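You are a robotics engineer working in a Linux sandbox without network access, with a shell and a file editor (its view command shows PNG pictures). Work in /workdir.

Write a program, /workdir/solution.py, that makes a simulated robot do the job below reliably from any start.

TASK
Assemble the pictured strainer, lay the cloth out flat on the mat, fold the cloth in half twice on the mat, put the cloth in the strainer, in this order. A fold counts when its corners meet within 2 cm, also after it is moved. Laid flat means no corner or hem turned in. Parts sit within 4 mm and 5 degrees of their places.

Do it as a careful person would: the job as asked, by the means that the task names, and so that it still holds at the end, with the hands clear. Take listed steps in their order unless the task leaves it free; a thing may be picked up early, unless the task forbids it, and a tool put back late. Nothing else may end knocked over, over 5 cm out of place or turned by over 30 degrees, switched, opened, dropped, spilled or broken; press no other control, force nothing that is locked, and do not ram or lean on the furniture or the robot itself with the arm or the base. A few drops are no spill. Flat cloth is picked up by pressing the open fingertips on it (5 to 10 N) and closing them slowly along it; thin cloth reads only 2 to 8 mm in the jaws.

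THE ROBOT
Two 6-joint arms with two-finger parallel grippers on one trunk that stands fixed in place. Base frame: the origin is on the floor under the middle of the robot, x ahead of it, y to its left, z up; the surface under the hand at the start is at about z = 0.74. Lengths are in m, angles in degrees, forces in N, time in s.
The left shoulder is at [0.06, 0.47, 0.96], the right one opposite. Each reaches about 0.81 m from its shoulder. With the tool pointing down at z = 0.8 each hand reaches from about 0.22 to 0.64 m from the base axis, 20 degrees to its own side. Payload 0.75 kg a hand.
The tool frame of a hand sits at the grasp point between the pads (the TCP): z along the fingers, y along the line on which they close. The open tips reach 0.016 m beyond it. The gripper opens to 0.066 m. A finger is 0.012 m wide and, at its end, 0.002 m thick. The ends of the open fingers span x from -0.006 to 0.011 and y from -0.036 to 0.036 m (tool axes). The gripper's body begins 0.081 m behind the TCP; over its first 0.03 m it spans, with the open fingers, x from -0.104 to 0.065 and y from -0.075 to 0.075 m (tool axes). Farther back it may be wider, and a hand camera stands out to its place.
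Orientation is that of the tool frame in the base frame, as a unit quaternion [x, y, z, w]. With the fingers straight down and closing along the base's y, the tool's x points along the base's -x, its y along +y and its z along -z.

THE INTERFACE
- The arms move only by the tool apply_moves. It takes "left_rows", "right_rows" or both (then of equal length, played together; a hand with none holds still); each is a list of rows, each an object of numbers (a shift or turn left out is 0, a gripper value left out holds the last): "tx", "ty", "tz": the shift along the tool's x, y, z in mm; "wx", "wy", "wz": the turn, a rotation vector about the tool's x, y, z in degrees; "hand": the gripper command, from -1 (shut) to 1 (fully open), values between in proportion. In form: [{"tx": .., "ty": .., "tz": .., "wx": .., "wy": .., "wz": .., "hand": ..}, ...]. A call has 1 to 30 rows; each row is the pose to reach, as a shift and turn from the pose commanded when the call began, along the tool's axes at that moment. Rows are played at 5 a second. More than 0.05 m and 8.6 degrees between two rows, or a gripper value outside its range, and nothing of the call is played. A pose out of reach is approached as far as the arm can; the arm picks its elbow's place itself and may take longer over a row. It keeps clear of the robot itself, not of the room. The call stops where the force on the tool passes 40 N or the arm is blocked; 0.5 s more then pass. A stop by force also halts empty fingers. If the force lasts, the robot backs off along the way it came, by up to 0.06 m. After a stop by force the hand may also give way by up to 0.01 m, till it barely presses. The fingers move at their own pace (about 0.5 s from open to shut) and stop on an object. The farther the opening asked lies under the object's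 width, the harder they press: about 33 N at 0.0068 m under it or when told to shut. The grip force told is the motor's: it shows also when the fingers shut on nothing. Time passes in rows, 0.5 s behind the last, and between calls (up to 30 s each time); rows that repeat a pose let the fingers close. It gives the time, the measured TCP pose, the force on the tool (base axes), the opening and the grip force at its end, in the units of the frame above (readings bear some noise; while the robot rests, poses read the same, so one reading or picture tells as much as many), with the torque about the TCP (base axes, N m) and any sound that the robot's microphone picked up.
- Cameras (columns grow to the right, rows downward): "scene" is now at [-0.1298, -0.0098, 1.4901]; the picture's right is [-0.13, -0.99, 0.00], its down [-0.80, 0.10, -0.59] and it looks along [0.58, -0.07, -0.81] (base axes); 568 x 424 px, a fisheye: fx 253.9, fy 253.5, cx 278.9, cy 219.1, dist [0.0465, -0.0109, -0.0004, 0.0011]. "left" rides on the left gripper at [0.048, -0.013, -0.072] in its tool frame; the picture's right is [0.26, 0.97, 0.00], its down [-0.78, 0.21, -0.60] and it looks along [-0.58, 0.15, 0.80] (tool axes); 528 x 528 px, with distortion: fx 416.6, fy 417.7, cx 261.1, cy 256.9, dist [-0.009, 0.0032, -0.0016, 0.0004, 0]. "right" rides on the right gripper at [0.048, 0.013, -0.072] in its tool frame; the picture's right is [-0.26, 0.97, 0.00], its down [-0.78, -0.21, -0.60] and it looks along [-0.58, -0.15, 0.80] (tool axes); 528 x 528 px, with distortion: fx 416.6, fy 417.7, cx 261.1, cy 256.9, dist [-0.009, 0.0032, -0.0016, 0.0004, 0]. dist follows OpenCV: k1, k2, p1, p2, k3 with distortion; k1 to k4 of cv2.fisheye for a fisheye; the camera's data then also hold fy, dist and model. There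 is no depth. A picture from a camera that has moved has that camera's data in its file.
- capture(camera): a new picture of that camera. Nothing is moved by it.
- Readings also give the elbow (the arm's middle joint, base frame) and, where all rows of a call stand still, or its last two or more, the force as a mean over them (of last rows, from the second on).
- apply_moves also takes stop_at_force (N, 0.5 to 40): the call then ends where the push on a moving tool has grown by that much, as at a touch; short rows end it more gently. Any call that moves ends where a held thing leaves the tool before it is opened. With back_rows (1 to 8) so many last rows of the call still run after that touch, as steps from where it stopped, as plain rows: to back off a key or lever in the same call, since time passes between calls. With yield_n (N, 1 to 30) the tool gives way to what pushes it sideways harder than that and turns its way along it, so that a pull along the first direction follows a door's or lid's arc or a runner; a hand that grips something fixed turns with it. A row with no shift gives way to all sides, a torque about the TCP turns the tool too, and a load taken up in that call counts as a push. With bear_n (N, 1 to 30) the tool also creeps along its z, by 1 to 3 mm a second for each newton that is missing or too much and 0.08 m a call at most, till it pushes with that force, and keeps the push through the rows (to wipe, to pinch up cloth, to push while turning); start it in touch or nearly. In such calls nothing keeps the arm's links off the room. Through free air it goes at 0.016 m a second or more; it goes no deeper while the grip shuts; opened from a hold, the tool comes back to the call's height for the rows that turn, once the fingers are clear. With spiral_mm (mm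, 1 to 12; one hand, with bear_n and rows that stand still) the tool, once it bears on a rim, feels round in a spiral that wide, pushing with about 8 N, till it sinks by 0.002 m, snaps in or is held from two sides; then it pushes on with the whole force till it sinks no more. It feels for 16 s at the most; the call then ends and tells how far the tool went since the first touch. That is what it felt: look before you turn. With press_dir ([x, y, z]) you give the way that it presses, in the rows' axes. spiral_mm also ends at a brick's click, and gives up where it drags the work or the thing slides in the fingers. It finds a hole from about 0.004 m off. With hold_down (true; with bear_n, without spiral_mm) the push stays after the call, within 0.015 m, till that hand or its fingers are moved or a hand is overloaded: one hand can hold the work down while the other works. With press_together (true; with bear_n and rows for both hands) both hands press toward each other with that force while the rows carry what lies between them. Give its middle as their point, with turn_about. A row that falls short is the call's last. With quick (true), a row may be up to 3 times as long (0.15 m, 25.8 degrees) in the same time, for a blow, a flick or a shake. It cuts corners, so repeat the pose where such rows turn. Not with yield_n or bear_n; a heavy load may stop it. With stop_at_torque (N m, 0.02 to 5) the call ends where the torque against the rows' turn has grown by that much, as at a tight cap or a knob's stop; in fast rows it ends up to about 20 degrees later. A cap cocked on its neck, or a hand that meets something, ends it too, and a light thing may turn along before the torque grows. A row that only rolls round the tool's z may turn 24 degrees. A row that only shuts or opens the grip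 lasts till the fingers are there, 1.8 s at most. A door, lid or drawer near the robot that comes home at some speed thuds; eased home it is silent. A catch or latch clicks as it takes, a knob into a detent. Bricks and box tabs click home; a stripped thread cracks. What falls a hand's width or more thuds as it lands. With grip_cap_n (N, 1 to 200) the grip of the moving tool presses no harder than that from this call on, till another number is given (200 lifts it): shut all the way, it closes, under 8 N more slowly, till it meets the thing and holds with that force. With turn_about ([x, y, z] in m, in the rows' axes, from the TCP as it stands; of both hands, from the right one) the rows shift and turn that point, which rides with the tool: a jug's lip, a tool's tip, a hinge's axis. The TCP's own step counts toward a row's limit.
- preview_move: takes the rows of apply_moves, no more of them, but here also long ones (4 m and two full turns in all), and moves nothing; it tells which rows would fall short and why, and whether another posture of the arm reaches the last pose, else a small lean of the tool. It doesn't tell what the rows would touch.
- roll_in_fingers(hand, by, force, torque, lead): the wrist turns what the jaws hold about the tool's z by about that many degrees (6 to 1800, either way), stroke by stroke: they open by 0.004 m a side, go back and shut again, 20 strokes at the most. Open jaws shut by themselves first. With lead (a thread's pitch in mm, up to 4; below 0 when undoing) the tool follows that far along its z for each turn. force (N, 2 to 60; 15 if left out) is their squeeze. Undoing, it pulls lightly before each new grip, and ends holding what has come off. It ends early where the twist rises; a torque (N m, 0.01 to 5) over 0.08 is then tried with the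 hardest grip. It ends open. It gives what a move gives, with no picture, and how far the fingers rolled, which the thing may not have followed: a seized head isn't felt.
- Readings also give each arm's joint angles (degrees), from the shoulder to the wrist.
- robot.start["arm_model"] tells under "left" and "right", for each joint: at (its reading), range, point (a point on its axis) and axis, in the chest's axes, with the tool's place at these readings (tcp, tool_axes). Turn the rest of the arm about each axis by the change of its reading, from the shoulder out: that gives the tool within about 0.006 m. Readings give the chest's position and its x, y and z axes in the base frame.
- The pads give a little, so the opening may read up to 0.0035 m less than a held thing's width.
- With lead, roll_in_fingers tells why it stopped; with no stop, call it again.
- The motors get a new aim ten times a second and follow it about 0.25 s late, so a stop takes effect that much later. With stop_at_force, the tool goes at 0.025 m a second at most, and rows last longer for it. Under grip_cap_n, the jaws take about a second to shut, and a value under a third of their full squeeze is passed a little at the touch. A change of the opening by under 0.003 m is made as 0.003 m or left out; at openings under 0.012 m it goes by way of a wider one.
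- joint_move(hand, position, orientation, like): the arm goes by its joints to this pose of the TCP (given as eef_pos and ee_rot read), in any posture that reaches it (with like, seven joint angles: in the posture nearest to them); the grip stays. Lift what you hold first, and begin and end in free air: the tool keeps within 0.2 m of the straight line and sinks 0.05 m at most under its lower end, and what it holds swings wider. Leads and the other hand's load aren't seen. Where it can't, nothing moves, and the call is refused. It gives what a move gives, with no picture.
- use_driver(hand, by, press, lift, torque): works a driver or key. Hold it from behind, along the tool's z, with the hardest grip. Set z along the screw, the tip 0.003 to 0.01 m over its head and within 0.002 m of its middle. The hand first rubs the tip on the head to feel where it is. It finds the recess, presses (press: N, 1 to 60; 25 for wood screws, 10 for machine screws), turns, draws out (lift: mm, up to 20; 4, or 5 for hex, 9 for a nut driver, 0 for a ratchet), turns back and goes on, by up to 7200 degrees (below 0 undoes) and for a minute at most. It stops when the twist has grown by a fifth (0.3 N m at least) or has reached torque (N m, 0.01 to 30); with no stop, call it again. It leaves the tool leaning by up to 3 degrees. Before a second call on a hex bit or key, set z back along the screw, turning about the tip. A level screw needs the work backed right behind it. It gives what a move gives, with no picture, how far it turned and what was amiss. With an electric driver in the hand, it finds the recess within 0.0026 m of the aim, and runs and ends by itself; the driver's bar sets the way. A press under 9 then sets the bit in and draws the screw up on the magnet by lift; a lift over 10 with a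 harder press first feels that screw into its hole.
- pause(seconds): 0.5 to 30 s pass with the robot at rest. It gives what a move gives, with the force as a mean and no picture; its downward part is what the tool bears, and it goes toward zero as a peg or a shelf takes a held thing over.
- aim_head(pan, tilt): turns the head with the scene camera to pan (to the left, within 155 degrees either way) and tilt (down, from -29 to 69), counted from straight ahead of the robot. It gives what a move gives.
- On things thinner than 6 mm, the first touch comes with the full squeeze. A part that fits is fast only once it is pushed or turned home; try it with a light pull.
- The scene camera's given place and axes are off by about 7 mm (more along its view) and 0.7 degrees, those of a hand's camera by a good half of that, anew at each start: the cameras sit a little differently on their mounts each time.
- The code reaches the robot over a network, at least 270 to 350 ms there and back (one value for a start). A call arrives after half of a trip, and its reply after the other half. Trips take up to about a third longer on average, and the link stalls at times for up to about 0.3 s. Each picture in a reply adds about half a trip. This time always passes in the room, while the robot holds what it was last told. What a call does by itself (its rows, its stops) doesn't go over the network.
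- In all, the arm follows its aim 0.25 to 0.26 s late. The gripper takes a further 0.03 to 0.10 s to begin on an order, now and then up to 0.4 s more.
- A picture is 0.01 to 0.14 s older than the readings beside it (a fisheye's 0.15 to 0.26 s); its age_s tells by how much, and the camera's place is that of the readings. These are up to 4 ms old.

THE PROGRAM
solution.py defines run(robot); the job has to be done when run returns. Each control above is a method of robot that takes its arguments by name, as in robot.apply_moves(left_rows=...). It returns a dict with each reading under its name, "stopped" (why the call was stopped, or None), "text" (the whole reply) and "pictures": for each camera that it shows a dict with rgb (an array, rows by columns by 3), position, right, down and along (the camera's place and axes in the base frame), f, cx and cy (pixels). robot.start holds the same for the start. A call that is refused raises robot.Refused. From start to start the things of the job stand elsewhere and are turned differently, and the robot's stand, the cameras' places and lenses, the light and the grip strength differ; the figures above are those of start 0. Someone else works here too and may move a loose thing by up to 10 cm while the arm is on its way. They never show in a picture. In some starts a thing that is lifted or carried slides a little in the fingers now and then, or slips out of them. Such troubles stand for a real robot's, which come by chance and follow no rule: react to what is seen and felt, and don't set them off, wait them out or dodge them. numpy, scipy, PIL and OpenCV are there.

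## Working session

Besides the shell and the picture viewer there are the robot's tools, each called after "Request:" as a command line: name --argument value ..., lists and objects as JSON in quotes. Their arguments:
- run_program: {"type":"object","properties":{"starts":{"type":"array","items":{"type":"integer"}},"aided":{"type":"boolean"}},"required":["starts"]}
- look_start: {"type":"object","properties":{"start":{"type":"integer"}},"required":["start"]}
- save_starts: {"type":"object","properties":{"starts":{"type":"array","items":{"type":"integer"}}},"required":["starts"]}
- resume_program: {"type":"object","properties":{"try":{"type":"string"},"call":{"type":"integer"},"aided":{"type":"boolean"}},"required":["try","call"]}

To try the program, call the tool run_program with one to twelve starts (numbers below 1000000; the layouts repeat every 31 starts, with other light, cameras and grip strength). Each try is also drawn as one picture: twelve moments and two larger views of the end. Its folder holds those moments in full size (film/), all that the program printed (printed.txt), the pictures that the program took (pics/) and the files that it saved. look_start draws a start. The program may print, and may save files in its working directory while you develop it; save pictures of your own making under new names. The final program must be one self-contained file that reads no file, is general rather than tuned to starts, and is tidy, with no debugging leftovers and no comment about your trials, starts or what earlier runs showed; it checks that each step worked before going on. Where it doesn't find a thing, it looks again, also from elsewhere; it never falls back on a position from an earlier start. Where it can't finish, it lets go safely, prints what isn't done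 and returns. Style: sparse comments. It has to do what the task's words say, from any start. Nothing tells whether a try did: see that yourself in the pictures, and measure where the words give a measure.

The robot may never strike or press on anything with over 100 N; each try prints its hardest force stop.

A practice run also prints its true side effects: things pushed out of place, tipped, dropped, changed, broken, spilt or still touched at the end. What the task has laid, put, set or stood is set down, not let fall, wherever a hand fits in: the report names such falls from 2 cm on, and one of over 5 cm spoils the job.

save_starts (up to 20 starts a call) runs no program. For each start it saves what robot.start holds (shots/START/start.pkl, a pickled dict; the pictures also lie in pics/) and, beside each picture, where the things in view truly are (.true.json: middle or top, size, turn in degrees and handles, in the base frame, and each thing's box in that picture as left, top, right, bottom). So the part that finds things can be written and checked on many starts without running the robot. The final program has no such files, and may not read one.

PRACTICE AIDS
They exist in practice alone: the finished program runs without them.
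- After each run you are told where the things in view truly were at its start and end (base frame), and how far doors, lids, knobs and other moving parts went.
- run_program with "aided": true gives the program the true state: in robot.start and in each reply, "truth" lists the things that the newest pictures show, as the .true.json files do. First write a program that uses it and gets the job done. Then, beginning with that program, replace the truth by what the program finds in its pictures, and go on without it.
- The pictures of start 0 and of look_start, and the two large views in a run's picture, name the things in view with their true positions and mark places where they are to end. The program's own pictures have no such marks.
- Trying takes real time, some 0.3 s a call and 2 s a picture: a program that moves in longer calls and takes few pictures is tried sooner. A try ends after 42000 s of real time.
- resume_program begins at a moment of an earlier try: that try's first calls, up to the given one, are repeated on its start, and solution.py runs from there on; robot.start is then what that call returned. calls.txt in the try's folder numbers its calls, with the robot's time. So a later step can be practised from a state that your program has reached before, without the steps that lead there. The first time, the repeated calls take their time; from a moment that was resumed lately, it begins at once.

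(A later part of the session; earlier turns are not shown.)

```bash
cd /workdir && cat src/78_fold*.py | grep -v "# DBG"
```

```text
# ---------------------------------------------------------------- folding and stowing the cloth

HALF_SIDE, PLEAT = 0.138, 0.015
# A pinch takes only the top layer, so layers are clamped from the side: how far along and in from their corner, and what the jaws then read.
INSET, BITE = 0.03, 0.024
TWO_LAYERS, FOUR_LAYERS = 0.002, 0.0033
# The lower fingertip's way at the mat's edge: how far inward, how high above the table, and the opening.
SETTING = [(-0.03, 0.15, 0.046), (-0.003, 0.012, 0.046), (0, 0, 0.046)]
SHUTTING = [(0.004 * s, 0.006 + 0.009 * s, 0.046 * (1 - s)) for s in (0, 0.3, 0.6, 0.8, 1)]
# Where the other hand may bear on the cloth to push it there: how far along and in from the clamp.
PUSHES = np.array([(0.026, 0.08), (0.024, 0.092), (0.022, 0.105), (0.022, 0.115), (0.01, 0.115)])
Push = collections.namedtuple('Push', 'origin shift swing offsets')
# The hands' routes, and the edges of the lower half that each hand's camera expects: a point, the way out across it, and a weight.
Turnover = collections.namedtuple('Turnover', 'routes edges')
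OPEN_FINGERS = Shape([[(-12, -48, -30), (12, 48, 16)]], None, spacing=15)
# Lean, pitch and skew of a hand that reaches in from its side.
ATTITUDES = np.array(list(itertools.product(range(10, 61, 5), range(-20, 41, 5), range(-45, 46, 5))), float)
# In the sieve the opened fingers leave by way of the corners, so that none is left drooping.
LEAVING = np.array([(0.001, 0.001, 0.002), (-0.037, -0.007, -0.002), (-0.042, -0.024, 0.018), (-0.042, -0.024, 0.11)])
ARC = np.array([0.08, 0.19, 0.32, 0.46, 0.6, 0.74, 0.87, 0.975, 1])


def landing(end, way, length, drag):
    """A way for the fingertips that lays hanging cloth down so that it trails behind them."""
    s = np.linspace(0, 1, 8)[:, None]
    path = end - way * (length + drag) * (1 - s) + UP * (length - 0.004) * (1 - 0.25 * s - 0.75 * s ** 2.5)
    return [path[0] + UP * 0.03, *path]


def arc(first, last):
    return first + (last - first) * ARC[:, None] + np.sin(np.pi * ARC)[:, None] * UP * 0.105


def sideways(arm, point, roll, lean, pitch, skew):
    """The pose of a hand that reaches in from its side, with the fingers above each other, rolled over away from the robot."""
    R = spin(-arm.side * skew) @ tool_down(0, lean, -90 * arm.side) @ turn(-UP * arm.side * np.radians(roll)) @ turn([0, np.radians(pitch), 0])
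    return pose(point - R[:, 2] * TIP, R)


def finger_at(arm, tip, width, lean, skew):
    """The sideways pose in which the lower fingertip is at tip."""
    T = sideways(arm, tip, 0, lean, 0, skew)
    return shifted(T, T[:3, 1] * np.sign(T[2, 1]) * (width / 2 + 0.002))


def open_hand_gap(T, other):
    ends = apply(other.tool(), [[0, y * (other.width / 2 + 0.003), TIP] for y in (1, -1)])
    return min(hand_gap(T, other.tool()), OPEN_FINGERS.distance(T, ends))


def edge_offset(view, point, way, limit):
    """How far beyond the point on the mat, going that way, the cloth ends; at most limit either way. What the fingers hide does not count."""
    offsets = np.arange(-limit, limit, 0.0005)
    pixels = view.project(at(point, MAT_TOP + 0.003) + np.outer(offsets, way))
    evidence = view.sample((paleness(view) - 0.2) * ~view.dark, pixels)
    return offsets[np.argmax(np.cumsum(evidence) - 100 * np.abs(offsets))]


def is_folded(sight, times, ease):
    """Whether the footprint is that of the cloth folded once or twice with its edges together, give or take ease."""
    if not sight.found:
        return False
    _, sides, stray = sight.rectangle(0.5)
    short, long = np.sort(sides).reshape(2, 2)
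    if times == 1:
        return np.abs(short - 0.1385).max() < 0.0095 + ease and np.abs(long - 0.281).max() < 0.02 + ease and stray < 0.018 + ease
    return np.abs(sides - 0.1405).max() < 0.015 + ease and stray < 0.02 + ease


def inner_edge(light, plain):
    """Which cells lie behind the innermost of the faint, straight steps that run nearly along the rows."""
    rise = np.gradient(blur(light, 0.6), axis=0) * plain
    rise = np.minimum(rise - plain * blur(rise, 3) / (blur(plain, 3) + 1e-3), 0.02)
    (rows, columns), slopes = np.indices(light.shape), np.linspace(-0.4, 0.4, 41)
    sheared = [map_coordinates(rise, [rows + slope * (columns - 60), columns], order=1) for slope in slopes]
    scores = uniform_filter1d(sheared, 50)[:, :110, 60:110].max(2)
    best = scores.max(0)
    peaks = np.flatnonzero((best > 0.0055 + 1.2 * np.median(best[60:])) & (best == maximum_filter1d(best, 9)))
    return rows >= (peaks[-1] + slopes[scores[:, peaks[-1]].argmax()] * (columns - 60) if len(peaks) else 0)


def corner_spread(view, quad):
    """How far apart a close view shows the layers' corners to be, at the quad's near right corner."""
    step, cells = 0.0005, np.stack(np.indices((170, 170)), -1)
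    pixels = view.project(quad[1] + UP * 0.004 + (cells - 30) * step @ unit(quad[[0, 2]] - quad[1]))
    cloth = cv2.morphologyEx(np.uint8(view.sample(paleness(view) * bright(view), pixels) > 0.5), cv2.MORPH_OPEN, np.ones((7, 7)))
    plain, light = cv2.erode(cloth * (view.sample(stripes(view), pixels) < 0.05), disc(4)), view.sample(view.light, pixels)
    top = cloth * inner_edge(light, plain) * inner_edge(light.T, plain.T).T
    if not top.any():
        return SIDE
    marks = np.array([min(np.argwhere(mask), key=toward(way)[:2].dot) for mask, way in ((top, 45), (cloth, 25), (cloth, 45), (cloth, 65))])
    return norm(marks[:, None] - marks[None]).max() * step


class Laundry(Spreading):
    def __init__(self, rig, mat, sieve):
        super().__init__(rig, mat, sieve)
        # The strip's open near corner lies by the mat's left edge, and its far end in both arms' reach.
        self.strip_heading = -9 - 140 * self.middle[1]
        self.strip_place = self.middle + [-0.008, MAT_HALF - 0.012 - (spin(self.strip_heading) @ [INSET - HALF_SIDE, HALF_SIDE / 2, 0])[1], 0]
        self.packet_place = self.middle + [-0.085, MAT_HALF - 0.085, 0]
        # Where the free corners of the folded cloth were left.
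        self.loose = None
        self.last_seen = None

    def see(self, place, radius):
        """A sight of the folded cloth. If it looks out of shape on the mat, it is looked at from farther off as well."""
        sights = [self.find(place, radius)]
        if place[2] < MAT_TOP + 0.02 and not any(is_folded(sights[0], times, 0) for times in (1, 2)):
            sights.append(self.find(sights[0].middle, radius + 0.04))
        self.last_seen = min(sights, key=lambda sight: sight.rectangle(0.5)[2])
        return self.last_seen

    def find_strainer(self):
        rig, known = self.rig, self.sieve
        for lean in (-18, 0):
            views = rig.look_at(rig.right, known[:3, 3] + UP * 0.036, 0, lean, 0.38, -0.2)
            seen = find_sieve(views, known[:3, 3], known[2, 3]) if views else None
            if seen is not None:
                self.note_strainer(pose(seen[:3, 3], spin(wrap(heading(seen[:, 0]) - heading(known[:, 0]), 90)) @ known[:3, :3]))
                return True
        return False

    def corners_meet(self, arm, quad, corner, yaw, limit):
        """Whether a close look shows the layers together at that corner of the quad."""
        rig, target = self.rig, quad[corner] + unit(quad.mean(0) - quad[corner]) * 0.021 + UP * 0.004
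        lift = UP * max(0, SAFE_HEIGHT - 0.064 - target[2])
        above = rig.vantage(arm, target + lift, yaw, 0, 0.16, -0.2)
        if above is None:
            return True
        rig.go({arm: above})
        rig.move(arm, shifted(above, -lift), step=0.02)
        spread = corner_spread(rig.look(arm), np.roll(quad, 1 - corner, 0))
        return spread < limit

    # ------------------------------------------------------------ sliding and clamping

    def sliding_route(self, arm, spot, place, swing, yaw):
        """Cost and poses that draw the open fingertips from the spot to the place, turning them by swing."""
        poses, cost, lean, joints = [], 0, 0, None
        for share in np.linspace(0, 1, 3 + int(abs(swing) / 25)):
            for lean in sorted(range(-48, 49, 4), key=lambda a: abs(a) + 0.5 * abs(a - lean)):
                T = standing(at(spot + (place - spot) * share ** (1 + abs(swing) / 90), MAT_TOP + 0.004), tool_down(yaw + swing * share, lean), 0)
                q = arm.reach(T, margin=3)
                if (q is not None and (joints is None or np.abs(q - joints).max() < 1) and self.crowding(T) < 0.5
                        and all(open_hand_gap(T, other) > 0.008 for other in self.rig.holding)):
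                    break
            else:
                return np.inf, arm, None
            poses, cost, joints = poses + [T], cost + abs(lean), q
        return cost, arm, poses

    def slide(self, origin, shift, swing, offsets=np.zeros((1, 3))):
        """Shift the folded cloth and turn it about the origin, with a free hand at the first of the offsets that it reaches."""
        for offset in offsets:
            options = (self.sliding_route(arm, origin + offset, origin + shift + spin(swing) @ offset, swing, yaw)
                       for arm in self.rig.arms if arm not in self.rig.holding for yaw in range(0, 360, 20))
            for cost, arm, poses in sorted(options, key=lambda option: option[0]):
                if poses and self.way_up({arm: poses[0]}) and self.way_up({arm: poses[-1]}):
                    return self.drag({arm: poses}, FULL_OPEN)
        return False

    def scoop_route(self, quad, inset, overlap, radius=np.inf):
        """Poses that set the left hand's lower finger on the table beside the mat, inset from the cloth's near left corner, and shut the hand.

        Also returns the hand's skew, and the slide that makes the cloth overlap the finger, on a curve of that radius.
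        """
        arm, out, along = self.rig.left, self.mat[:3, 1], unit(quad[3] - quad[0])
        rim, inward, wanted = quad[0] + along * inset, spin(-90) @ along, np.degrees(0.028 / radius) - heading(along)
        for lean, skew in sorted(itertools.product((55, 50, 45), range(0, 36, 5)), key=lambda a: abs(a[1] - wanted) - 3 * a[0]):
            gap = (MAT_HALF + 0.003 + 0.007 * np.sin(np.radians(skew)) - (rim - self.middle) @ out) / (-inward @ out)
            poses = [finger_at(arm, at(rim + inward * (depth - gap), TABLE + z), width, lean, skew) for depth, z, width in SETTING + SHUTTING]
            if all(arm.reach(T, margin=2) is not None and self.crowding(T) < 0.9 for T in poses):
                length = gap + overlap
                return poses, skew, Push(rim, -inward * length, -np.degrees(length / radius), PUSHES @ [along, inward])
        raise Failed('the hand does not reach the mat\'s edge')

    def squeeze(self, route, marks):
        arm = self.rig.left
        path = self.rig.lines({arm: route}, 0.05)[arm]
        return self.rig.play({arm: path}, {arm: np.interp(np.linspace(0, len(marks) - 1, len(path)), range(len(marks)), [mark[2] for mark in marks])})

    def back_out(self, route):
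        rig = self.rig
        rig.holding = [arm for arm in rig.holding if arm is rig.right]
        self.squeeze(route[-2:len(SETTING) - 1:-1], SHUTTING[-2::-1])
        rig.move(rig.left, shifted(route[len(SETTING)], [0, 0.045, 0.004]), step=0.012)

    def scoop(self, route, push, least):
        """The right hand slides the cloth off the mat's edge onto the left one's lower finger. That hand shuts, and keeps what reads as all layers.

        Returns its picture from before it shut, or None.
        """
        rig, left = self.rig, self.rig.left
        rig.go({left: route[0]}, SETTING[0][2])
        rig.move(left, route[1], step=0.02)
        rig.settle([left], 0.001, 0.7, 3)
        rig.holding = [left]
        done = rig.move(left, route[2], step=0.004) and rig.move(left, route[2], force=-3 * UP)
        done = done and self.slide(*push)
        view, way, rim = rig.look(left), unit(push.shift), push.origin + push.shift
        lack = 0.012 - max(edge_offset(view, rim + spin(90) @ way * 0.015 - way * 0.012, way, 0.02), 0)
        if done and lack > 0.0055:
            self.slide(rim - way * lack, way * lack, 0, push.offsets @ spin(push.swing).T)
            view = rig.look(left)
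        done = done and self.squeeze(route[len(SETTING):], SHUTTING) and left.width > least
        return view if done else self.back_out(route)

    def rolling_route(self, arm, start, points, rolls, leans, skews):
        """Sideways poses through the points, as near to the wanted attitudes as the arm and the strainer allow, or None."""
        poses, attitude, joints = [], np.array([leans[0], 0, skews[0]]), arm.reach(start, margin=-3)
        for point, roll, lean, skew in zip(points, rolls, leans, skews):
            costs = np.abs(ATTITUDES - [lean, 0, skew]).sum(1) + ((ATTITUDES - attitude) ** 2).sum(1) / 25
            for attitude in ATTITUDES[np.argsort(costs)[:700]]:
                T = sideways(arm, point, roll, *attitude)
                q = arm.reach(T, margin=2) if self.crowding(T) < 0.7 else None
                if q is not None and q[4] > 0.3 and (joints is None or np.abs(q - joints).max() < 1.3):
                    break
            else:
                return None
            poses, joints = poses + [T], q
        return poses

    def unclamp(self, arm, route):
        """Open a little on the way to the first pose, draw the fingers out to the second, and rise through the rest."""
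        rig = self.rig
        rig.holding = []
        path = rig.lines({arm: route[:1]}, 0.003)[arm]
        rig.play({arm: path}, {arm: np.linspace(0, 0.016, len(path) + 1)[1:]})
        rig.move(arm, route[1], step=0.008)
        rig.move(arm, *route[2:], step=0.018)

    # ------------------------------------------------------------ first fold

    def fold_once(self, sight, strip):
        """Lift the cloth by a pleat in each hand, so that both halves hang, and lay it down with the fold toward the robot."""
        rig, quad = self.rig, sight.rectangle()[0]
        # The outline is a little larger than the cloth.
        ends = [near + unit(far - near) * (min(norm(far - near) / 2, HALF_SIDE) - 0.002) for near, far in zip(quad[:2], quad[:1:-1])]
        across_sides = spin(90) @ unit([-1, -1, 1, 1] @ sight.quad())
        along, middle = unit(unit(ends[0] - ends[1]) + across_sides), np.mean(ends, 0)
        pinches = {arm: Pinch(middle + along * arm.side * (norm(ends[0] - middle) - 0.025), heading(along) + 90, 0.04) for arm in rig.arms}
        path = landing(strip - AWAY * (SIDE / 4 - PLEAT) + UP * 0.009, -AWAY, HALF_SIDE - PLEAT, 0.025)
        path = [middle + UP * 0.04, *np.linspace(at(middle, path[0][2]), path[0], 4), *path[1:]]
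        swings = np.clip((np.arange(len(path)) - 1) / 3, 0, 1) * wrap(90 - heading(along))
        routes = {arm: [p + spin(s) @ (pinch.spot - middle) for p, s in zip(path, swings)] for arm, pinch in pinches.items()}
        turns = dict.fromkeys(pinches, swings)
        poses = self.choose(pinches, routes, turns)[1]
        if not poses:
            raise Failed('the hands do not reach across the cloth')
        if not (self.pinch(pinches, poses) and self.carry(part(routes, 0, 2), step=0.018) and self.carry(part(routes, 2, 5), part(turns, 2, 5), 0.018)):
            return False
        rig.rest(0.8)
        return self.lay(part(routes, 5), -AWAY, SWEEP)

    # ------------------------------------------------------------ second fold

    def strip_errors(self, quad):
        """How far the strip must be shifted and turned to lie in its place, with the fold to the right."""
        lengthwise = max(quad[0] + quad[3] - quad[1] - quad[2], quad[2] + quad[3] - quad[0] - quad[1], key=norm)
        return at(self.strip_place - quad.mean(0), 0), (self.strip_heading - heading(lengthwise) + 45) % 180 - 45

    def turn_strip(self, sight):
        quad = sight.quad()
        middle, (shift, swing) = quad.mean(0), self.strip_errors(quad)
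        shares = np.linspace(0, 1, int(abs(swing) / 15) + 3)
        for length in np.copysign(0.075, swing - 25) * np.array([1, -1]):
            offset = spin(self.strip_heading - swing) @ [length, -0.025, 0]
            with contextlib.suppress(Failed):
                return self.draw({self.rig.left: middle - offset, self.rig.right: middle + offset}, middle + np.outer(shares, shift), swing * shares)
        return self.slide(middle, shift, swing)

    def tauten(self, quad, corner):
        """The right hand holds the strip down by its fold, while the left one strokes the upper half out to that corner."""
        tip, fold = quad[corner], quad[corner ^ 1]
        out, along = unit(tip - fold), unit(quad[3 - corner] - tip)
        return self.smooth({self.rig.left: Pinch(tip + along * 0.02 - out * 0.008, heading(out), 0, 0.035, slack=90, press=4),
                            self.rig.right: Pinch(fold + along * 0.02 + out * 0.014, heading(out), 0, slack=90, press=8)}, 0.012, 0)

    def corner_route(self, start, skew, end, along):
        """Poses that roll the corner in the left hand over along the strip and lay it down at the end, and then take the hand away."""
        last, s = at(end, MAT_TOP + 0.016), np.minimum(ARC / ARC[-2], 1)
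        away = [last + spin(90) @ along * out + UP * z for out, z in ((-0.003, 0.005), (0.026, 0.006), (0.032, 0.03), (0.032, 0.07), (0.032, 0.11))]
        leans, skews = [60] * 6 + [55, 50, 50, 50, 50, 45, 40, 35], skew - 2 * (skew + heading(along)) * np.r_[s, [1] * 5]
        # Just before the end, the hand turns its camera toward the far hem.
        skews[len(ARC) - 3:len(ARC) - 1] -= [10, 20]
        for roll in (180, 165, 150):
            rolls = roll * np.r_[s + 0.08 * np.sin(2 * np.pi * s), 1, 1, 0.9, 0.8, 0.7]
            route = self.rolling_route(self.rig.left, start, [*arc(tips(start), last), *away], rolls, leans, skews)
            if route:
                return route
        raise Failed('the hands do not reach across the cloth')

    def pinch_fold(self, view, expected, skew, more):
        """While the left hand holds its corner, the right one pinches the hem by the fold, and so much more. Returns a Turnover or None."""
        (left, right), sight = self.rig.arms, self.look(expected.mean(0), 0.17)
        if not sight.found:
            return None
        quad, held = sight.fitted(expected), left.tool(left.goal)
        clamp, along = tips(held), unit(quad[2] + quad[3] - quad[0] - quad[1])
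        out = spin(90) @ along
        hem, width = INSET + edge_offset(view, clamp - along * INSET - out * 0.005, -along, 0.009), (clamp - quad[1]) @ out
        travel, spot = along * (2 * HALF_SIDE - 2 * hem), clamp + along * (0.025 - hem) + out * (0.016 - width)
        if abs(width - 0.116) > 0.014:
            return None
        end = clamp + travel
        route = self.corner_route(held, skew, end, along)
        pinches = {right: Pinch(spot + along * more / 2, heading(along), 0.04 + more, 0.017, slack=15)}
        points = arc(at(pinches[right].spot, MAT_TOP + 0.013), at(spot + travel - along * (0.008 + more) + out * 0.004, MAT_TOP + 0.014))
        poses = self.choose(pinches, {right: points})[1]
        taken = poses and self.pinch(pinches, poses, tries=1) and right.width > FIRM
        planned = taken and self.plan({right: right.tool(right.goal)}, {right: points})[1]
        if not planned:
            return self.release(keep=[left]) if poses else None
        edges = {left: [(end + along * (hem - 0.007) - out * 0.015, along, 1), (end + along * 0.015 + out * 0.025, out, 0.5)],
                 right: [(end + along * 0.01 - out * (width - 0.005), -out, 0.5)]}
        return Turnover({left: route} | planned, edges)

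    def turn_over(self, routes, edges):
        """Stop just short of the end, where each hand's camera finds an edge of the lower half, and come down on that."""
        rig, (left, right), last = self.rig, self.rig.arms, len(ARC) - 1
        if not (rig.follow(part(routes, 0, last), 0.014) and left.width > EMPTY):
            return False
        views = {arm: rig.look(arm) for arm in edges}
        shift = sum(way * weight * edge_offset(views[arm], point, way, 0.018) for arm in edges for point, way, weight in edges[arm])
        # Taut cloth leaves the lower half alone, but it must be slack when it is let go.
        wanted, span = tips(left.tool(left.goal)) - tips(right.tool(right.goal)), tips(left.tool()) - tips(right.tool())
        out, slack = unit(at(span, 0)), np.clip(norm(wanted) - norm(span) + 0.001, 0.006, 0.015)
        # A lower half that has moved sideways has also turned about the fold.
        shifts = {left: shift, right: shift + out * slack + np.cross(out, UP) * 0.6 * (shift @ out)}
        routes = {arm: [shifted(T, shifts[arm]) for T in route[last:]] for arm, route in routes.items()}
        if not rig.follow(part(routes, 0, 1), 0.01):
            return False
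        rig.settle(rig.arms, 0.002, 1, 1)
        rig.play({right: [right.goal] * 3}, {right: [0.01, 0.02, 0.03]})
        T = routes[right][0]
        rig.move(right, standing(at(tips(T), MAT_TOP + 0.005), T[:3, :3], 0.03), step=0.004, force=-3 * UP)
        self.unclamp(left, routes[left][1:])
        self.withdraw([right])
        return True

    def fold_again(self, sight, least):
        """Clamp the strip's open near corner, pinch the other near corner, and lay both on the far ones."""
        quad, turnover = sight.quad(), None
        clamp, skew, push = self.scoop_route(quad, INSET, 0.013, 0.2)
        view = self.scoop(clamp, push, least)
        if not view:
            return False
        expected = push.origin + push.shift + (quad - push.origin) @ spin(push.swing).T
        with contextlib.suppress(Failed):
            for more in (0, 0.006, 0.012):
                turnover = turnover or self.pinch_fold(view, expected, skew, more)
        return self.turn_over(*turnover) if turnover else self.back_out(clamp)

    def pat(self, sight, corner):
        quad = sight.quad()
        outward = unit(quad[corner] - quad.mean(0))
        return self.smooth_singly(Pinch(quad[corner] - outward * 0.018, heading(outward), 0, slack=90, press=5), 0.013)

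    def parted_corners(self, quad, limit):
        """Those of the strip's two open corners at which the halves do not meet."""
        return [corner for corner, yaw, least in ((3, -105, 0.009), (0, -75, 0.015))
                if not self.attempt(self.corners_meet, self.rig.left, quad, corner, self.strip_heading + yaw, max(limit, least))]

    def fold_twice(self, sight, ease):
        """Returns the sight of the folded cloth, or None if it has to be laid flat again."""
        strip = self.place - AWAY * 0.03
        done = self.attempt(self.fold_once, sight, strip)
        sight = self.see(strip, 0.17 if done else 0.19)
        self.loose, tolerance, stroked = sight.quad()[3] if done else None, 0.8, False
        for rounds in range(9):
            if not is_folded(sight, 1, max(ease, 0.003) if rounds else ease):
                break
            shift, swing = self.strip_errors(sight.quad())
            if max(abs(shift[0]) / 0.015, abs(shift[1] - 0.002 * swing) / 0.009, abs(swing) / 5) > tolerance:
                self.attempt(self.turn_strip, sight)
                sight, tolerance = self.see(self.strip_place, 0.17), tolerance + 0.2
            elif parted := self.parted_corners(sight.quad(), 0.027 + ease if stroked else 0):
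                if stroked:
                    break
                for corner in parted:
                    self.attempt(self.tauten, sight.quad(), corner)
                sight, stroked = self.see(self.strip_place, 0.17), True
            else:
                done, tolerance = self.attempt(self.fold_again, sight, TWO_LAYERS - ease / 20), 0.6
                sight = self.see(sight.middle + toward(self.strip_heading) * 0.068 + [0, 0.02, 0], 0.12) if done else self.see(sight.middle, 0.17)
            self.loose = sight.quad()[3]
        if sight.area > 0.36:
            return None
        for corner in (2, 3):
            self.attempt(self.pat, sight, corner)
        return self.see(sight.middle, 0.12)

    # ------------------------------------------------------------ stowing

    def ways_into_sieve(self, start, skew, inset):
        """The left hand's route that hangs the cloth up with its free corners to the right, and the right hand's that takes it there into the sieve."""
        (left, right), first, aloft = self.rig.arms, tips(start), np.array([0.43, 0.04, 1.0])
        s = np.linspace(0, 1, 7)[1:]
        up = self.rolling_route(left, start, first + (aloft - first) * np.c_[s ** 2, s ** 2, s], 90 * s ** 2, 55 - 35 * s, skew * (1 - s))
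        if not up:
            raise Failed('the hand does not get the cloth up')
        taken = sideways(right, apply(up[-1], [inset - BITE, 0, TIP + 0.015]), 90, 55, 0, 0)
        slant = wrap(heading(self.sieve[:, 0]), 90)
        way = toward(slant - 135)
        path = landing(self.sieve[:3, 3] + way * 0.052 + UP * (MESH_HEIGHT + 0.018), way, 0.157, 0.02)
        points = [*np.linspace(tips(taken), path[0] + UP * 0.02, 5)[1:], *path[1:]]
        points += list(path[-1] + LEAVING @ spin(slant).T)
        s = np.clip(np.arange(1, len(points) + 1) / 4, 0, 1)
        # In this attitude the cloth bends across its diagonal, which does not shift the layers on each other.
        down = self.rolling_route(right, taken, points, 90 - 50 * s, 55 - 10 * s, slant * s)
        if not down:
            raise Failed('the hand does not reach into the strainer')
        return up, [taken, *down]

    def hand_over(self, taken, least):
        rig, (left, right) = self.rig, self.rig.arms
        rig.go({right: backed(taken, 0.06)})
        rig.settle(rig.arms, 0.002, 1, 2)
        if not (rig.move(right, taken, step=0.012) and rig.grip([right], 0) and right.width > least):
            rig.grip([right], FULL_OPEN)
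            rig.move(right, backed(taken, 0.06))
            rig.park(right)
            return False
        rig.holding = [right]
        rig.grip([left], 0.03)
        rig.move(left, shifted(left.tool(left.goal), [0, 0.04, 0.04]), step=0.015)
        rig.park(left)
        return True

    def lift_into_sieve(self, sight, least):
        """Clamp the cloth by its stack of free corners, pass it to the right hand, and lay it into the sieve."""
        rig, inset = self.rig, 0.046
        clamp, skew, push = self.scoop_route(sight.quad(), inset, 0.016)
        up, down = self.ways_into_sieve(clamp[-1], skew, inset)
        if not self.scoop(clamp, push, least):
            return False
        rig.park(rig.right)
        if not (rig.move(rig.left, *up, step=0.018) and self.hand_over(down[0], least) and rig.move(rig.right, *down[1:5], step=0.018)):
            return False
        rig.rest(0.8)
        if not (self.has_cloth() and rig.move(rig.right, *down[5:-4], step=0.016) and self.has_cloth()):
            return False
        self.unclamp(rig.right, down[-4:])
        return True

    def stow(self, sight, ease):
        """Bring the folded cloth to the mat's left edge, free corners first, and lift it into the sieve. True if it was let go there."""
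        tolerance = 0.8
        for rounds in range(8):
            quad = sight.quad()
            middle, self.loose = quad.mean(0), min(quad, key=lambda p: norm(p - self.loose))
            if not is_folded(sight, 2, max(ease, 0.003) if rounds else ease):
                return False
            shift, swing = at(self.packet_place - middle, 0), wrap(135 - heading(self.loose - middle))
            if max(norm(shift) / 0.013, abs(swing) / 7) < tolerance:
                if self.attempt(self.lift_into_sieve, sight, FOUR_LAYERS - ease / 20):
                    return True
                tolerance = 0.6
            elif self.attempt(self.slide, middle, shift, swing):
                self.loose, middle, tolerance = self.packet_place + spin(swing) @ (self.loose - middle), self.packet_place, tolerance + 0.2
            sight = self.see(middle, 0.12)
        return False

    def lies_in_sieve(self, ease):
        """Pat the free corners down, and see that the cloth is inside the walls with these corners together."""
        sight = self.see(self.sieve[:3, 3], 0.12)
        if square_distance(self.sieve, sight.outline).max() < 0.108:
            self.attempt(self.pat, sight, 1)
            sight = self.see(self.sieve[:3, 3], 0.12)
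        quad = sight.quad()
        self.loose = quad[1]
        if square_distance(self.sieve, sight.outline).max() > 0.108 or not 0.19 < sight.area < 0.34:
            return False
        return self.attempt(self.corners_meet, self.rig.right, quad, 1, 15, 0.0185 + ease)
```

```bash
cd /workdir && cat src/90_main.py; cat src/85_dbg.py | head -80
```

```text
# ---------------------------------------------------------------- the job

STEPS = ['assemble the strainer', 'lay the cloth flat', 'fold the cloth twice', 'put the cloth in the strainer']


def do_laundry(work, done):
    """A cloth that does not come out neatly is laid flat again; after some tries the limits are eased."""
    work.last_seen = work.find()
    for ease in (0, 0.001, 0.003, 0.02):
        del done[1:]
        ease = max(ease, DBG['ease'])  # DBG
        sight = work.spread(work.last_seen, work.loose)
        dbg_cloth('FLAT', work)  # DBG
        done.append(STEPS[1])
        work.attempt(work.find_strainer)
        sight = work.fold_twice(sight, ease)
        if sight and is_folded(sight, 2, ease):
            done.append(STEPS[2])
            work.attempt(work.find_strainer)
            if work.stow(sight, ease) and work.lies_in_sieve(min(ease, 0.003)):
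                dbg('FINISHED')  # DBG
                return done.append(STEPS[3])
        dbg('AGAIN', ease); DBG.update(limit=DBG['again'])  # DBG
    raise Failed('the cloth did not come out neatly')


def run(robot):
    rig, done = Rig(robot), []
    try:
        mat = calibrate(rig)
        sieve = assemble(rig, mat)
        done.append(STEPS[0])
        dbg_keep(rig, mat, sieve)  # DBG
        do_laundry(Laundry(rig, mat, sieve), done)
    except rig.troubles as trouble:
        dbg('FAILED', traceback.format_exc())  # DBG
        print(f'Stopped because {trouble}. Not done: {", ".join(STEPS[len(done):])}.')
    with contextlib.suppress(*rig.troubles):
        rig.park()

# ---- debugging (development builds only)
import pickle, time, os, traceback, gc, ctypes
LIBC = ctypes.CDLL(None); LIBC.mallopt(-3, 131072); LIBC.mallopt(-1, 131072); LIBC.mallopt(-8, 1)
DBG = dict(pics_on=True, zed=None, hems=0, limit=1750, again=1750, ease=0, calls=[], notes=[], t=0.0, truth={}, n=0, pics=0, file=None, draw=os.environ.get('DRAW'))
P = {}
VARIANTS = {}
np.set_printoptions(suppress=True, precision=4, linewidth=200)


def dbg(*a):
    if DBG['file'] is None:
        DBG['file'] = open(os.environ.get('DBGLOG', 'dbg.txt'), 'w')
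    print(f"[{DBG['n']} {DBG['t']:.0f}s p{DBG['pics']}]", *[np.round(x, 4) if isinstance(x, (float, np.ndarray)) else x for x in a], file=DBG['file'], flush=True)


def note(tag, **k):
    DBG['notes'].append((tag, DBG['n'], k))


def dbg_view(view):
    view.index = DBG['pics']
    note('view', index=view.index, T=view.T, arm=view.arm.name if view.arm else None, cloth=DBG['truth'].get('cloth'))


def dbg_play(rig, paths, forces, last):
    if rig.stopped:
        dbg('STOPPED', rig.stopped)
    for arm in paths:
        if last:
            note('play', arm=arm.name, goal=arm.goal, q=arm.q, aim=arm.aim, way=arm.way, bias=arm.bias, n=len(paths[arm]), force=(forces or {}).get(arm), T=arm.tool(), G=arm.tool(arm.goal), width=arm.width)


def dbg_fit(pairs, T, seen, agree):
    if DBG['draw']:
        ims = {}
        for (shape, view), e in zip(pairs, seen):
            k = 3 if view.fisheye else 1.5
            if view not in ims:
                ims[view] = cv2.resize(np.ascontiguousarray(view.raw[..., ::-1]), None, fx=k, fy=k, interpolation=cv2.INTER_CUBIC)
            for pts, col in ((shape.outline(view, T)[1], (255, 0, 0)), (e[1], (0, 0, 255))):
                for u in pts:
                    cv2.circle(ims[view], tuple(int(x) for x in np.clip(((u + .5) * k - .5) * 8, -9999, 99999)), 9, col, -1, cv2.LINE_AA, 3)
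        DBG['fits'] = DBG.get('fits', 0) + 1
        for view, im in ims.items():
            cv2.putText(im, f'{agree:.2f}', (5, 40), 0, 0.8, (0, 255, 255), 2)
            cv2.imwrite(f"{DBG['draw']}/fit_{DBG['fits']:03d}_{view.index:03d}.png", im)


def mm(d):
    return np.round(np.asarray(d) * ([1000] * 3 + [57.3] * 3)[:np.shape(d)[-1]], 1)


def dbg_image(name, im):
    if DBG['draw']:
        cv2.imwrite(f"{DBG['draw']}/{name}_{DBG['pics']:03d}.png", im)


def truth(name):
    return DBG['truth'].get(name)


class Recorder:
    def __init__(s, robot):
        s.robot, s.start, s.Refused = robot, robot.start, robot.Refused
        s.keep(robot.start)

    def keep(s, r):
        DBG['t'] = r.get('time_s', DBG['t'])
        names = {t['name'] for t in r.get('truth') or []}
        for n in names:
            DBG['truth'][n] = [t for t in r['truth'] if t['name'] == n]

    def __getattr__(s, name):
        def call(**k):
            try:
                r = getattr(s.robot, name)(**k)
            except s.Refused as e:
                DBG['calls'].append((name, k, str(e))); dbg('REFUSED', name, e)
                raise
```

```bash
cd /workdir && grep -v "# DBG" src/75_spread*.py
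```

```text
# ---------------------------------------------------------------- laying the cloth flat

AWAY = toward(0)
# Where the fingertips meet, along the hem and inward from a corner, and their opening.
HEM_GRIPS = [(0.014, 0.011, 0.032), (0.014, 0.016, 0.04)]
ONE_LAYER = 0.0033


def corner_pinch(corner, along, grip, straight=False):
    """A pinch across that hem of the corner which runs most nearly along the given way; also the hem's direction."""
    inset, depth, opening = grip
    side = np.sign(np.cross(along, corner.inward)[2]) or 1
    hem = along if straight else spin(-45 * side) @ corner.inward
    inward = spin(90 * side) @ hem
    return Pinch(corner.place + hem * inset + inward * depth, heading(inward), opening, slack=45, creep=0.006), hem


def tip_pinch(corner, top_layer):
    """A pinch across the corner's tip; a narrow one takes only the top layer."""
    depth, opening = (0.02, 0.026) if top_layer else (0.015, 0.042)
    return Pinch(corner.place + corner.inward * depth, heading(corner.inward) + 90, opening, slack=45)


def second_pinches(sight, held, doubled):
    """Costs and pinches on a corner next to the held one or, unless the cloth lies doubled, on a hem by the farthest."""
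    farthest = norm(sight.outline - held).max()
    for corner in sight.corners:
        distance = norm(corner.place - held)
        if doubled:
            if 0.17 < distance < 0.29:
                yield corner.doubt, tip_pinch(corner, True)
        elif distance > max(farthest - 0.015, SIDE):
            for hem in sight.legs(corner):
                length = min(norm(hem - corner.place), 0.11)
                spot = corner.place + unit(hem - corner.place) * max(length - 0.02, 0.02)
                inward = sight.inward(spot, 0.015)
                yield (corner.doubt + abs(corner.angle - 90) / 30 + 3 - 30 * length,
                       Pinch(spot + inward * 0.011, heading(inward), 0.032, slack=30, creep=0.006))
        elif distance > 0.19:
            yield 2 * corner.doubt - 1, corner_pinch(corner, unit(held - corner.place), HEM_GRIPS[0])[0]


def is_square(sight, area, side, stray, blunt=1):
    """Whether the footprint is a square of at least that area and side, from whose sides and corners the outline strays no farther."""
    if sight.area < area:
        return False
    _, sides, strays = sight.rectangle()
    return sides.min() > side and strays < stray and max(map(sight.gap, sight.quad())) < blunt


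class Spreading(Handling):
    def __init__(self, rig, mat, sieve):
        super().__init__(rig, mat, sieve)
        # The flat cloth's place: on the mat, and as far as it allows in both arms' reach.
        self.place = self.middle + [-0.012, np.clip(-0.4 * self.middle[1], -0.02, 0.01), 0]
        self.aloft = at([0.45, self.place[1] + 0.015], 1.01)
        # Pinched corners stay curled up. Once the cloth has been turned over, the near ones curl down, as the folds need them.
        self.turnings = 0

    def over_edge(self, end, length, low):
        """A landing that draws the hanging cloth up over the table's near edge, which unrolls its hem."""
        marks = (0.02, length + 0.04), (-0.08, length + 0.025), (-0.08, low), (0.01, low)
        return [at([self.middle[0] - MAT_HALF + x, end[1]], TABLE + z) for x, z in marks] + [end]

    def lay(self, routes, way, style, keep=()):
        """Follow the routes, which go that way and down to the mat, and let go there."""
        if not self.carry(routes, step=0.018, lean=np.cross(-way, UP) * style.lean):
            return False
        self.release(style, way, keep)
        return True

    def line(self, middle, width):
        return {arm: middle + [0, arm.side * width / 2, 0] for arm in self.rig.arms}

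    def through(self, points):
        return self.carry({arm: [p] for arm, p in points.items()})

    def stretch(self, width):
        """Part the hands over the mat till the cloth just holds them back; returns how far apart they are then, or None if it is lost."""
        rig, lags = self.rig, []
        for wanted in np.arange(min(width, 0.39) - 0.012, 0.4, 0.012):
            if not self.through(self.line(self.aloft, wanted)):
                return None
            width = tips(rig.left.tool())[1] - tips(rig.right.tool())[1]
            lags.append(wanted - width)
            if len(lags) > 2 and lags[-1] > min(np.min(lags[1:]), 0.003) + 0.0045:
                break
        return width - 0.002

    def laying_path(self, width, gathered):
        length = min(SIDE - gathered, SIDE ** 2 / (width + 0.025))
        end = self.place + [length - SIDE / 2, max(0, self.middle[1] - 0.145 + width / 2 - self.place[1]), 0.008]
        return self.over_edge(end, length, length - 0.035)

    def lay_out(self, width, gathered, style, keep=()):
        """Lay the cloth that hangs between the hands down."""
        if width is None:
            return False
        first, *path = [self.line(p, width) for p in self.laying_path(width, gathered)]
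        if not self.through(first):
            return False
        self.rig.rest(0.8)
        return self.lay({arm: [points[arm] for points in path] for arm in self.rig.arms}, AWAY, style, keep)

    # ------------------------------------------------------------ from a heap

    def take_corner(self, corners, top_layer):
        """Pinch the first corner in reach, with the left hand if it gets there. Returns the arm that holds it."""
        for arm, corner in itertools.product(self.rig.arms, corners):
            pinches = {arm: tip_pinch(corner, top_layer)}
            cost, poses = self.choose(pinches)
            if cost < 8:
                return arm if self.pinch(pinches, poses, tries=2, most=ONE_LAYER if top_layer else FULL_OPEN) else None
        raise Failed('no corner of the cloth is in reach')

    def hang(self, arm, point, roll):
        """Lift the held cloth clear of the table and bring it to point, with the wrist at that angle."""
        T = arm.tool(arm.goal)
        here, inward = tips(T), unit(at(point - tips(T), 0))
        swing = arm.bearing(point) + roll - arm.bearing(here) - wrap(heading(-upright(T)[1][:, 0]) - arm.bearing(here))
        self.rig.park(self.rig.other(arm))
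        route = [here + inward * 0.03 + UP * 0.11, at(here + inward * 0.11, 1.09), point]
        return self.carry({arm: route}, {arm: np.array([0, 0.6, 1]) * swing})

    def trail(self):
        """The left hand hangs the cloth over the mat and draws it down along it. Returns the sight of it."""
        rig, start = self.rig, np.array([0.42, min(self.middle[1], -0.01), 1.13])
        if self.hang(rig.left, start, -30):
            rig.rest(1)
            if self.carry({rig.left: [start + [0, 0.02, -0.04], at(start + [0, 0.36, 0], MAT_TOP + 0.02)]}, step=0.02):
                return self.look(start + [-0.02, 0.1, 0], 0.17)

    def take_second(self, sight, doubled):
        """The right hand pinches the likeliest of the second pinches that it reaches."""
        rig = self.rig
        for cost, pinch in sorted(second_pinches(sight, self.held_at()[rig.left], doubled), key=lambda option: option[0]):
            poses = self.choose({rig.right: pinch})[1]
            if poses:
                return self.pinch({rig.right: pinch}, poses, tries=2 + doubled, most=ONE_LAYER if doubled else FULL_OPEN)
        return False

    def take_up(self):
        """Lift the cloth with both hands and stretch it in front of the robot; returns how far apart they are, or None."""
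        points = self.held_at()
        apart = points[self.rig.left] - points[self.rig.right]
        width = min(norm(apart) - 0.01, 0.39)
        routes = {arm: [points[arm] + UP * 0.05, p] for arm, p in self.line(self.aloft, width - 0.012).items()}
        return self.stretch(width) if self.carry(routes, dict.fromkeys(routes, [0, wrap(90 - heading(apart))])) else None

    def open_out(self, corners, top_layer):
        """Hang the cloth from a corner, take it with the other hand as well, and lay it out.

        While it comes down doubled, the left hand holds on and the right one changes to a corner next to the held one.
        """
        rig, arm = self.rig, self.take_corner(corners, top_layer)
        if arm is rig.right:
            return (self.hang(arm, np.array([0.36, self.middle[1] - 0.06, 1.1]), 0)
                    and self.carry({arm: [at([0.34, 0.13], MAT_TOP + 0.02)]}, step=0.02))
        sight = arm and self.trail()
        for doubled in (False, True, True):
            if not (sight and sight.found and self.take_second(sight, doubled) and self.lay_out(self.take_up(), 0.02, LOW, [rig.left])):
                return False
            sight = self.look(self.place - AWAY * 0.02, 0.17)
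            if sight.area > 0.7:
                break
        self.release(LOW)
        return True

    # ------------------------------------------------------------ by two corners

    def pair_job(self, sight, a, b, grip):
        """The cost of lifting the cloth by the corners a (left hand) and b and laying it on the mat, and a function that does so."""
        rig, along, straight = self.rig, unit(b.place - a.place), sight.off_hem(a, b) < 0.04
        (left, left_hem), (right, right_hem) = corner_pinch(a, along, grip, straight), corner_pinch(b, -along, grip, straight)
        pinches, middle, apart = {rig.left: left, rig.right: right}, (left.spot + right.spot) / 2, left.spot - right.spot
        swing, gathered = wrap(90 - heading(apart)), grip[1] + grip[2] / 2
        width = np.clip(norm(b.place - a.place), 0.262, 0.272) - 2 * grip[0] + 0.003
        inward = unit(sight.points.mean(0) - middle)
        near = (spin(swing) @ inward)[0] > 0
        path = self.laying_path(width, gathered)
        lifts = [middle + inward * 0.01 + UP * 0.04, at(middle + inward * 0.04, 0.87), at(middle * 0.6 + path[0] * 0.4, 0.96),
                 at(middle * 0.3 + path[0] * 0.7, 1.02)]
        shares = np.array([0, 0, 0.5] + [1] * (len(path) + 1))
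        slack = max(min(norm(apart), width) - 0.017, 0.15)
        widths = [norm(apart) - 0.004] + [slack] * 3 + [width] * len(path)
        routes = {arm: [p + spin(swing * s) @ unit(apart) * arm.side * w / 2 for p, s, w in zip(lifts + path, shares, widths)] for arm in rig.arms}
        turns = {arm: (swing + wrap(heading(-apart) - heading(hem))) * shares for arm, hem in zip(rig.arms, (left_hem, -right_hem))}
        cost, poses = self.choose(pinches, routes, turns)

        def job():
            self.turnings = self.turnings + 1 if near and sight.area > 0.6 else 0
            return (self.pinch(pinches, poses) and self.carry(part(routes, 0, 1)) and self.carry(part(routes, 1, 4), part(turns, 1, 4))
                    and self.lay_out(width if straight else self.stretch(slack + 0.01), gathered, PLAIN if near else LOW))

        # A hem that is turned in at the side stays so, however often the cloth is turned end over end.
        futile = self.turnings > 0 and sight.area > 0.7 and abs(swing) < 45 and norm(b.place - a.place) < 0.251
        return cost + abs(swing) / 60 + 3 * (not near) + 20 * futile, job

    def lay_by_corners(self, sight, pairs, grip):
        best = np.inf, None
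        for doubt, a, b in pairs:
            for left, right in ((a, b), (b, a)):
                if doubt + 1 < best[0] and left.place[1] > right.place[1] - 0.08:
                    cost, job = self.pair_job(sight, left, right, grip)
                    best = min(best, (doubt + cost / 3, job), key=lambda option: option[0])
        if best[1] is None:
            raise Failed('no two corners of the cloth are in reach')
        return best[1]()

    # ------------------------------------------------------------ truing

    def square_up(self, sight, diagonal):
        """Press the corners of a diagonal down, and stretch it if it is the shorter one."""
        quad = sight.quad()
        lengths = norm(quad[:2] - quad[2:])
        near, far, beside = sight.rectangle()[0][diagonal], quad[diagonal + 2], quad[1 - diagonal]
        short = (lengths[1 - diagonal] - lengths[diagonal]) / 2
        pull, outward = short + 0.007 if short > 0.003 else 0, unit(near - far)
        hem = beside + unit(far - beside) * min(norm(far - beside) - 0.004, SIDE) + unit(quad[3 - diagonal] - far) * 0.011
        pulling = Pinch(near + outward * (pull - 0.016), heading(outward), 0, pull, slack=90, press=4)
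        holding = Pinch(hem, heading(unit(far - beside) - outward), 0, slack=90, press=5)
        puller, holder = self.rig.arms[::1 - 2 * diagonal]
        with contextlib.suppress(Failed):
            return self.smooth({puller: pulling, holder: holding}, 0.005)
        self.smooth_singly(holding, 0.005)
        return self.smooth({puller: pulling, holder: holding._replace(spot=hem - unit(far - beside) * 0.03)}, 0.005)

    def draw_on_mat(self, sight):
        """Draw the flat cloth to its place by the two corners that lead."""
        quad = sight.quad()
        middle = quad.mean(0)
        leading = sorted(sorted(quad, key=lambda p: (middle - p) @ (self.place - middle))[:2], key=lambda p: -p[1])
        spots = {arm: p + unit(middle - p) * 0.05 for arm, p in zip(self.rig.arms, leading)}
        swing = -wrap(heading(quad[3] + quad[2] - quad[1] - quad[0]), 90)
        return self.draw(spots, np.linspace(middle, self.place, 4), np.linspace(0, swing, 4))

    def on_mat(self, sight):
        return square_distance(self.mat, sight.quad()).max() < MAT_HALF + 0.006

    def true_up(self, sight):
        """Bring a cloth that lies nearly flat onto the mat, press its corners down and make it square. Returns the new sight."""
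        pressed, reached = False, True
        for _ in range(5):
            quad = sight.quad()
            lengths = norm(quad[:2] - quad[2:])
            if not (reached and self.on_mat(sight)) and self.attempt(self.draw_on_mat, sight):
                pressed, reached = pressed and reached, True
            elif pressed and (np.ptp(lengths) < 0.006 or not reached):
                break
            else:
                reached = all([self.attempt(self.square_up, sight, diagonal) for diagonal in np.argsort(-lengths)[int(pressed):]])
                pressed = True
            sight = self.find(sight.middle)
            if not is_square(sight, 0.97, 0.245, 0.022):
                break
        return sight

    def spread(self, sight, loose=None):
        """Lay the cloth flat on the mat, and return the sight of it. A folded cloth is first taken by the corner nearest to loose."""
        pair_tries = fruitless = truings = 0
        self.turnings = 0
        for rounds in range(32):
            if (self.turnings or rounds > 15) and is_square(sight, 0.99, 0.25, 0.019):
                sight, ease, truings = self.true_up(sight), min(truings, 3) / 3, truings + 1
                if is_square(sight, 1.02 - 0.025 * ease, 0.262 - 0.006 * ease, 0.012 + 0.002 * ease, 0.0075 + 0.002 * ease) and self.on_mat(sight):
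                    return sight
            pairs = [pair for pair in sight.pairs() if pair[0] < (9 if sight.area > 0.7 else 7)][:3]
            if loose is None and pairs and sight.area > 0.33 and abs(sight.middle[1]) < 0.25 and pair_tries < np.interp(sight.area, [0.69, 0.7, 0.95, 1], [2, 8, 8, 16]):
                done = self.attempt(self.lay_by_corners, sight, pairs, HEM_GRIPS[pair_tries // 2 % 2])
                pair_tries += 1 if done else 2
            else:
                skip = fruitless % max(1, min(3, len(sight.corners)))
                corners = sight.corners[skip:] + sight.corners[:skip] if loose is None else sorted(sight.corners, key=lambda c: norm(c.place - loose))[:1]
                done = self.attempt(self.open_out, corners, loose is not None)
                pair_tries, fruitless, loose, self.turnings = 0, fruitless + 1, None, 0
            sight = self.find(self.place if done else sight.middle)
            fruitless *= sight.area < 0.62
        raise Failed('the cloth could not be laid flat')
```

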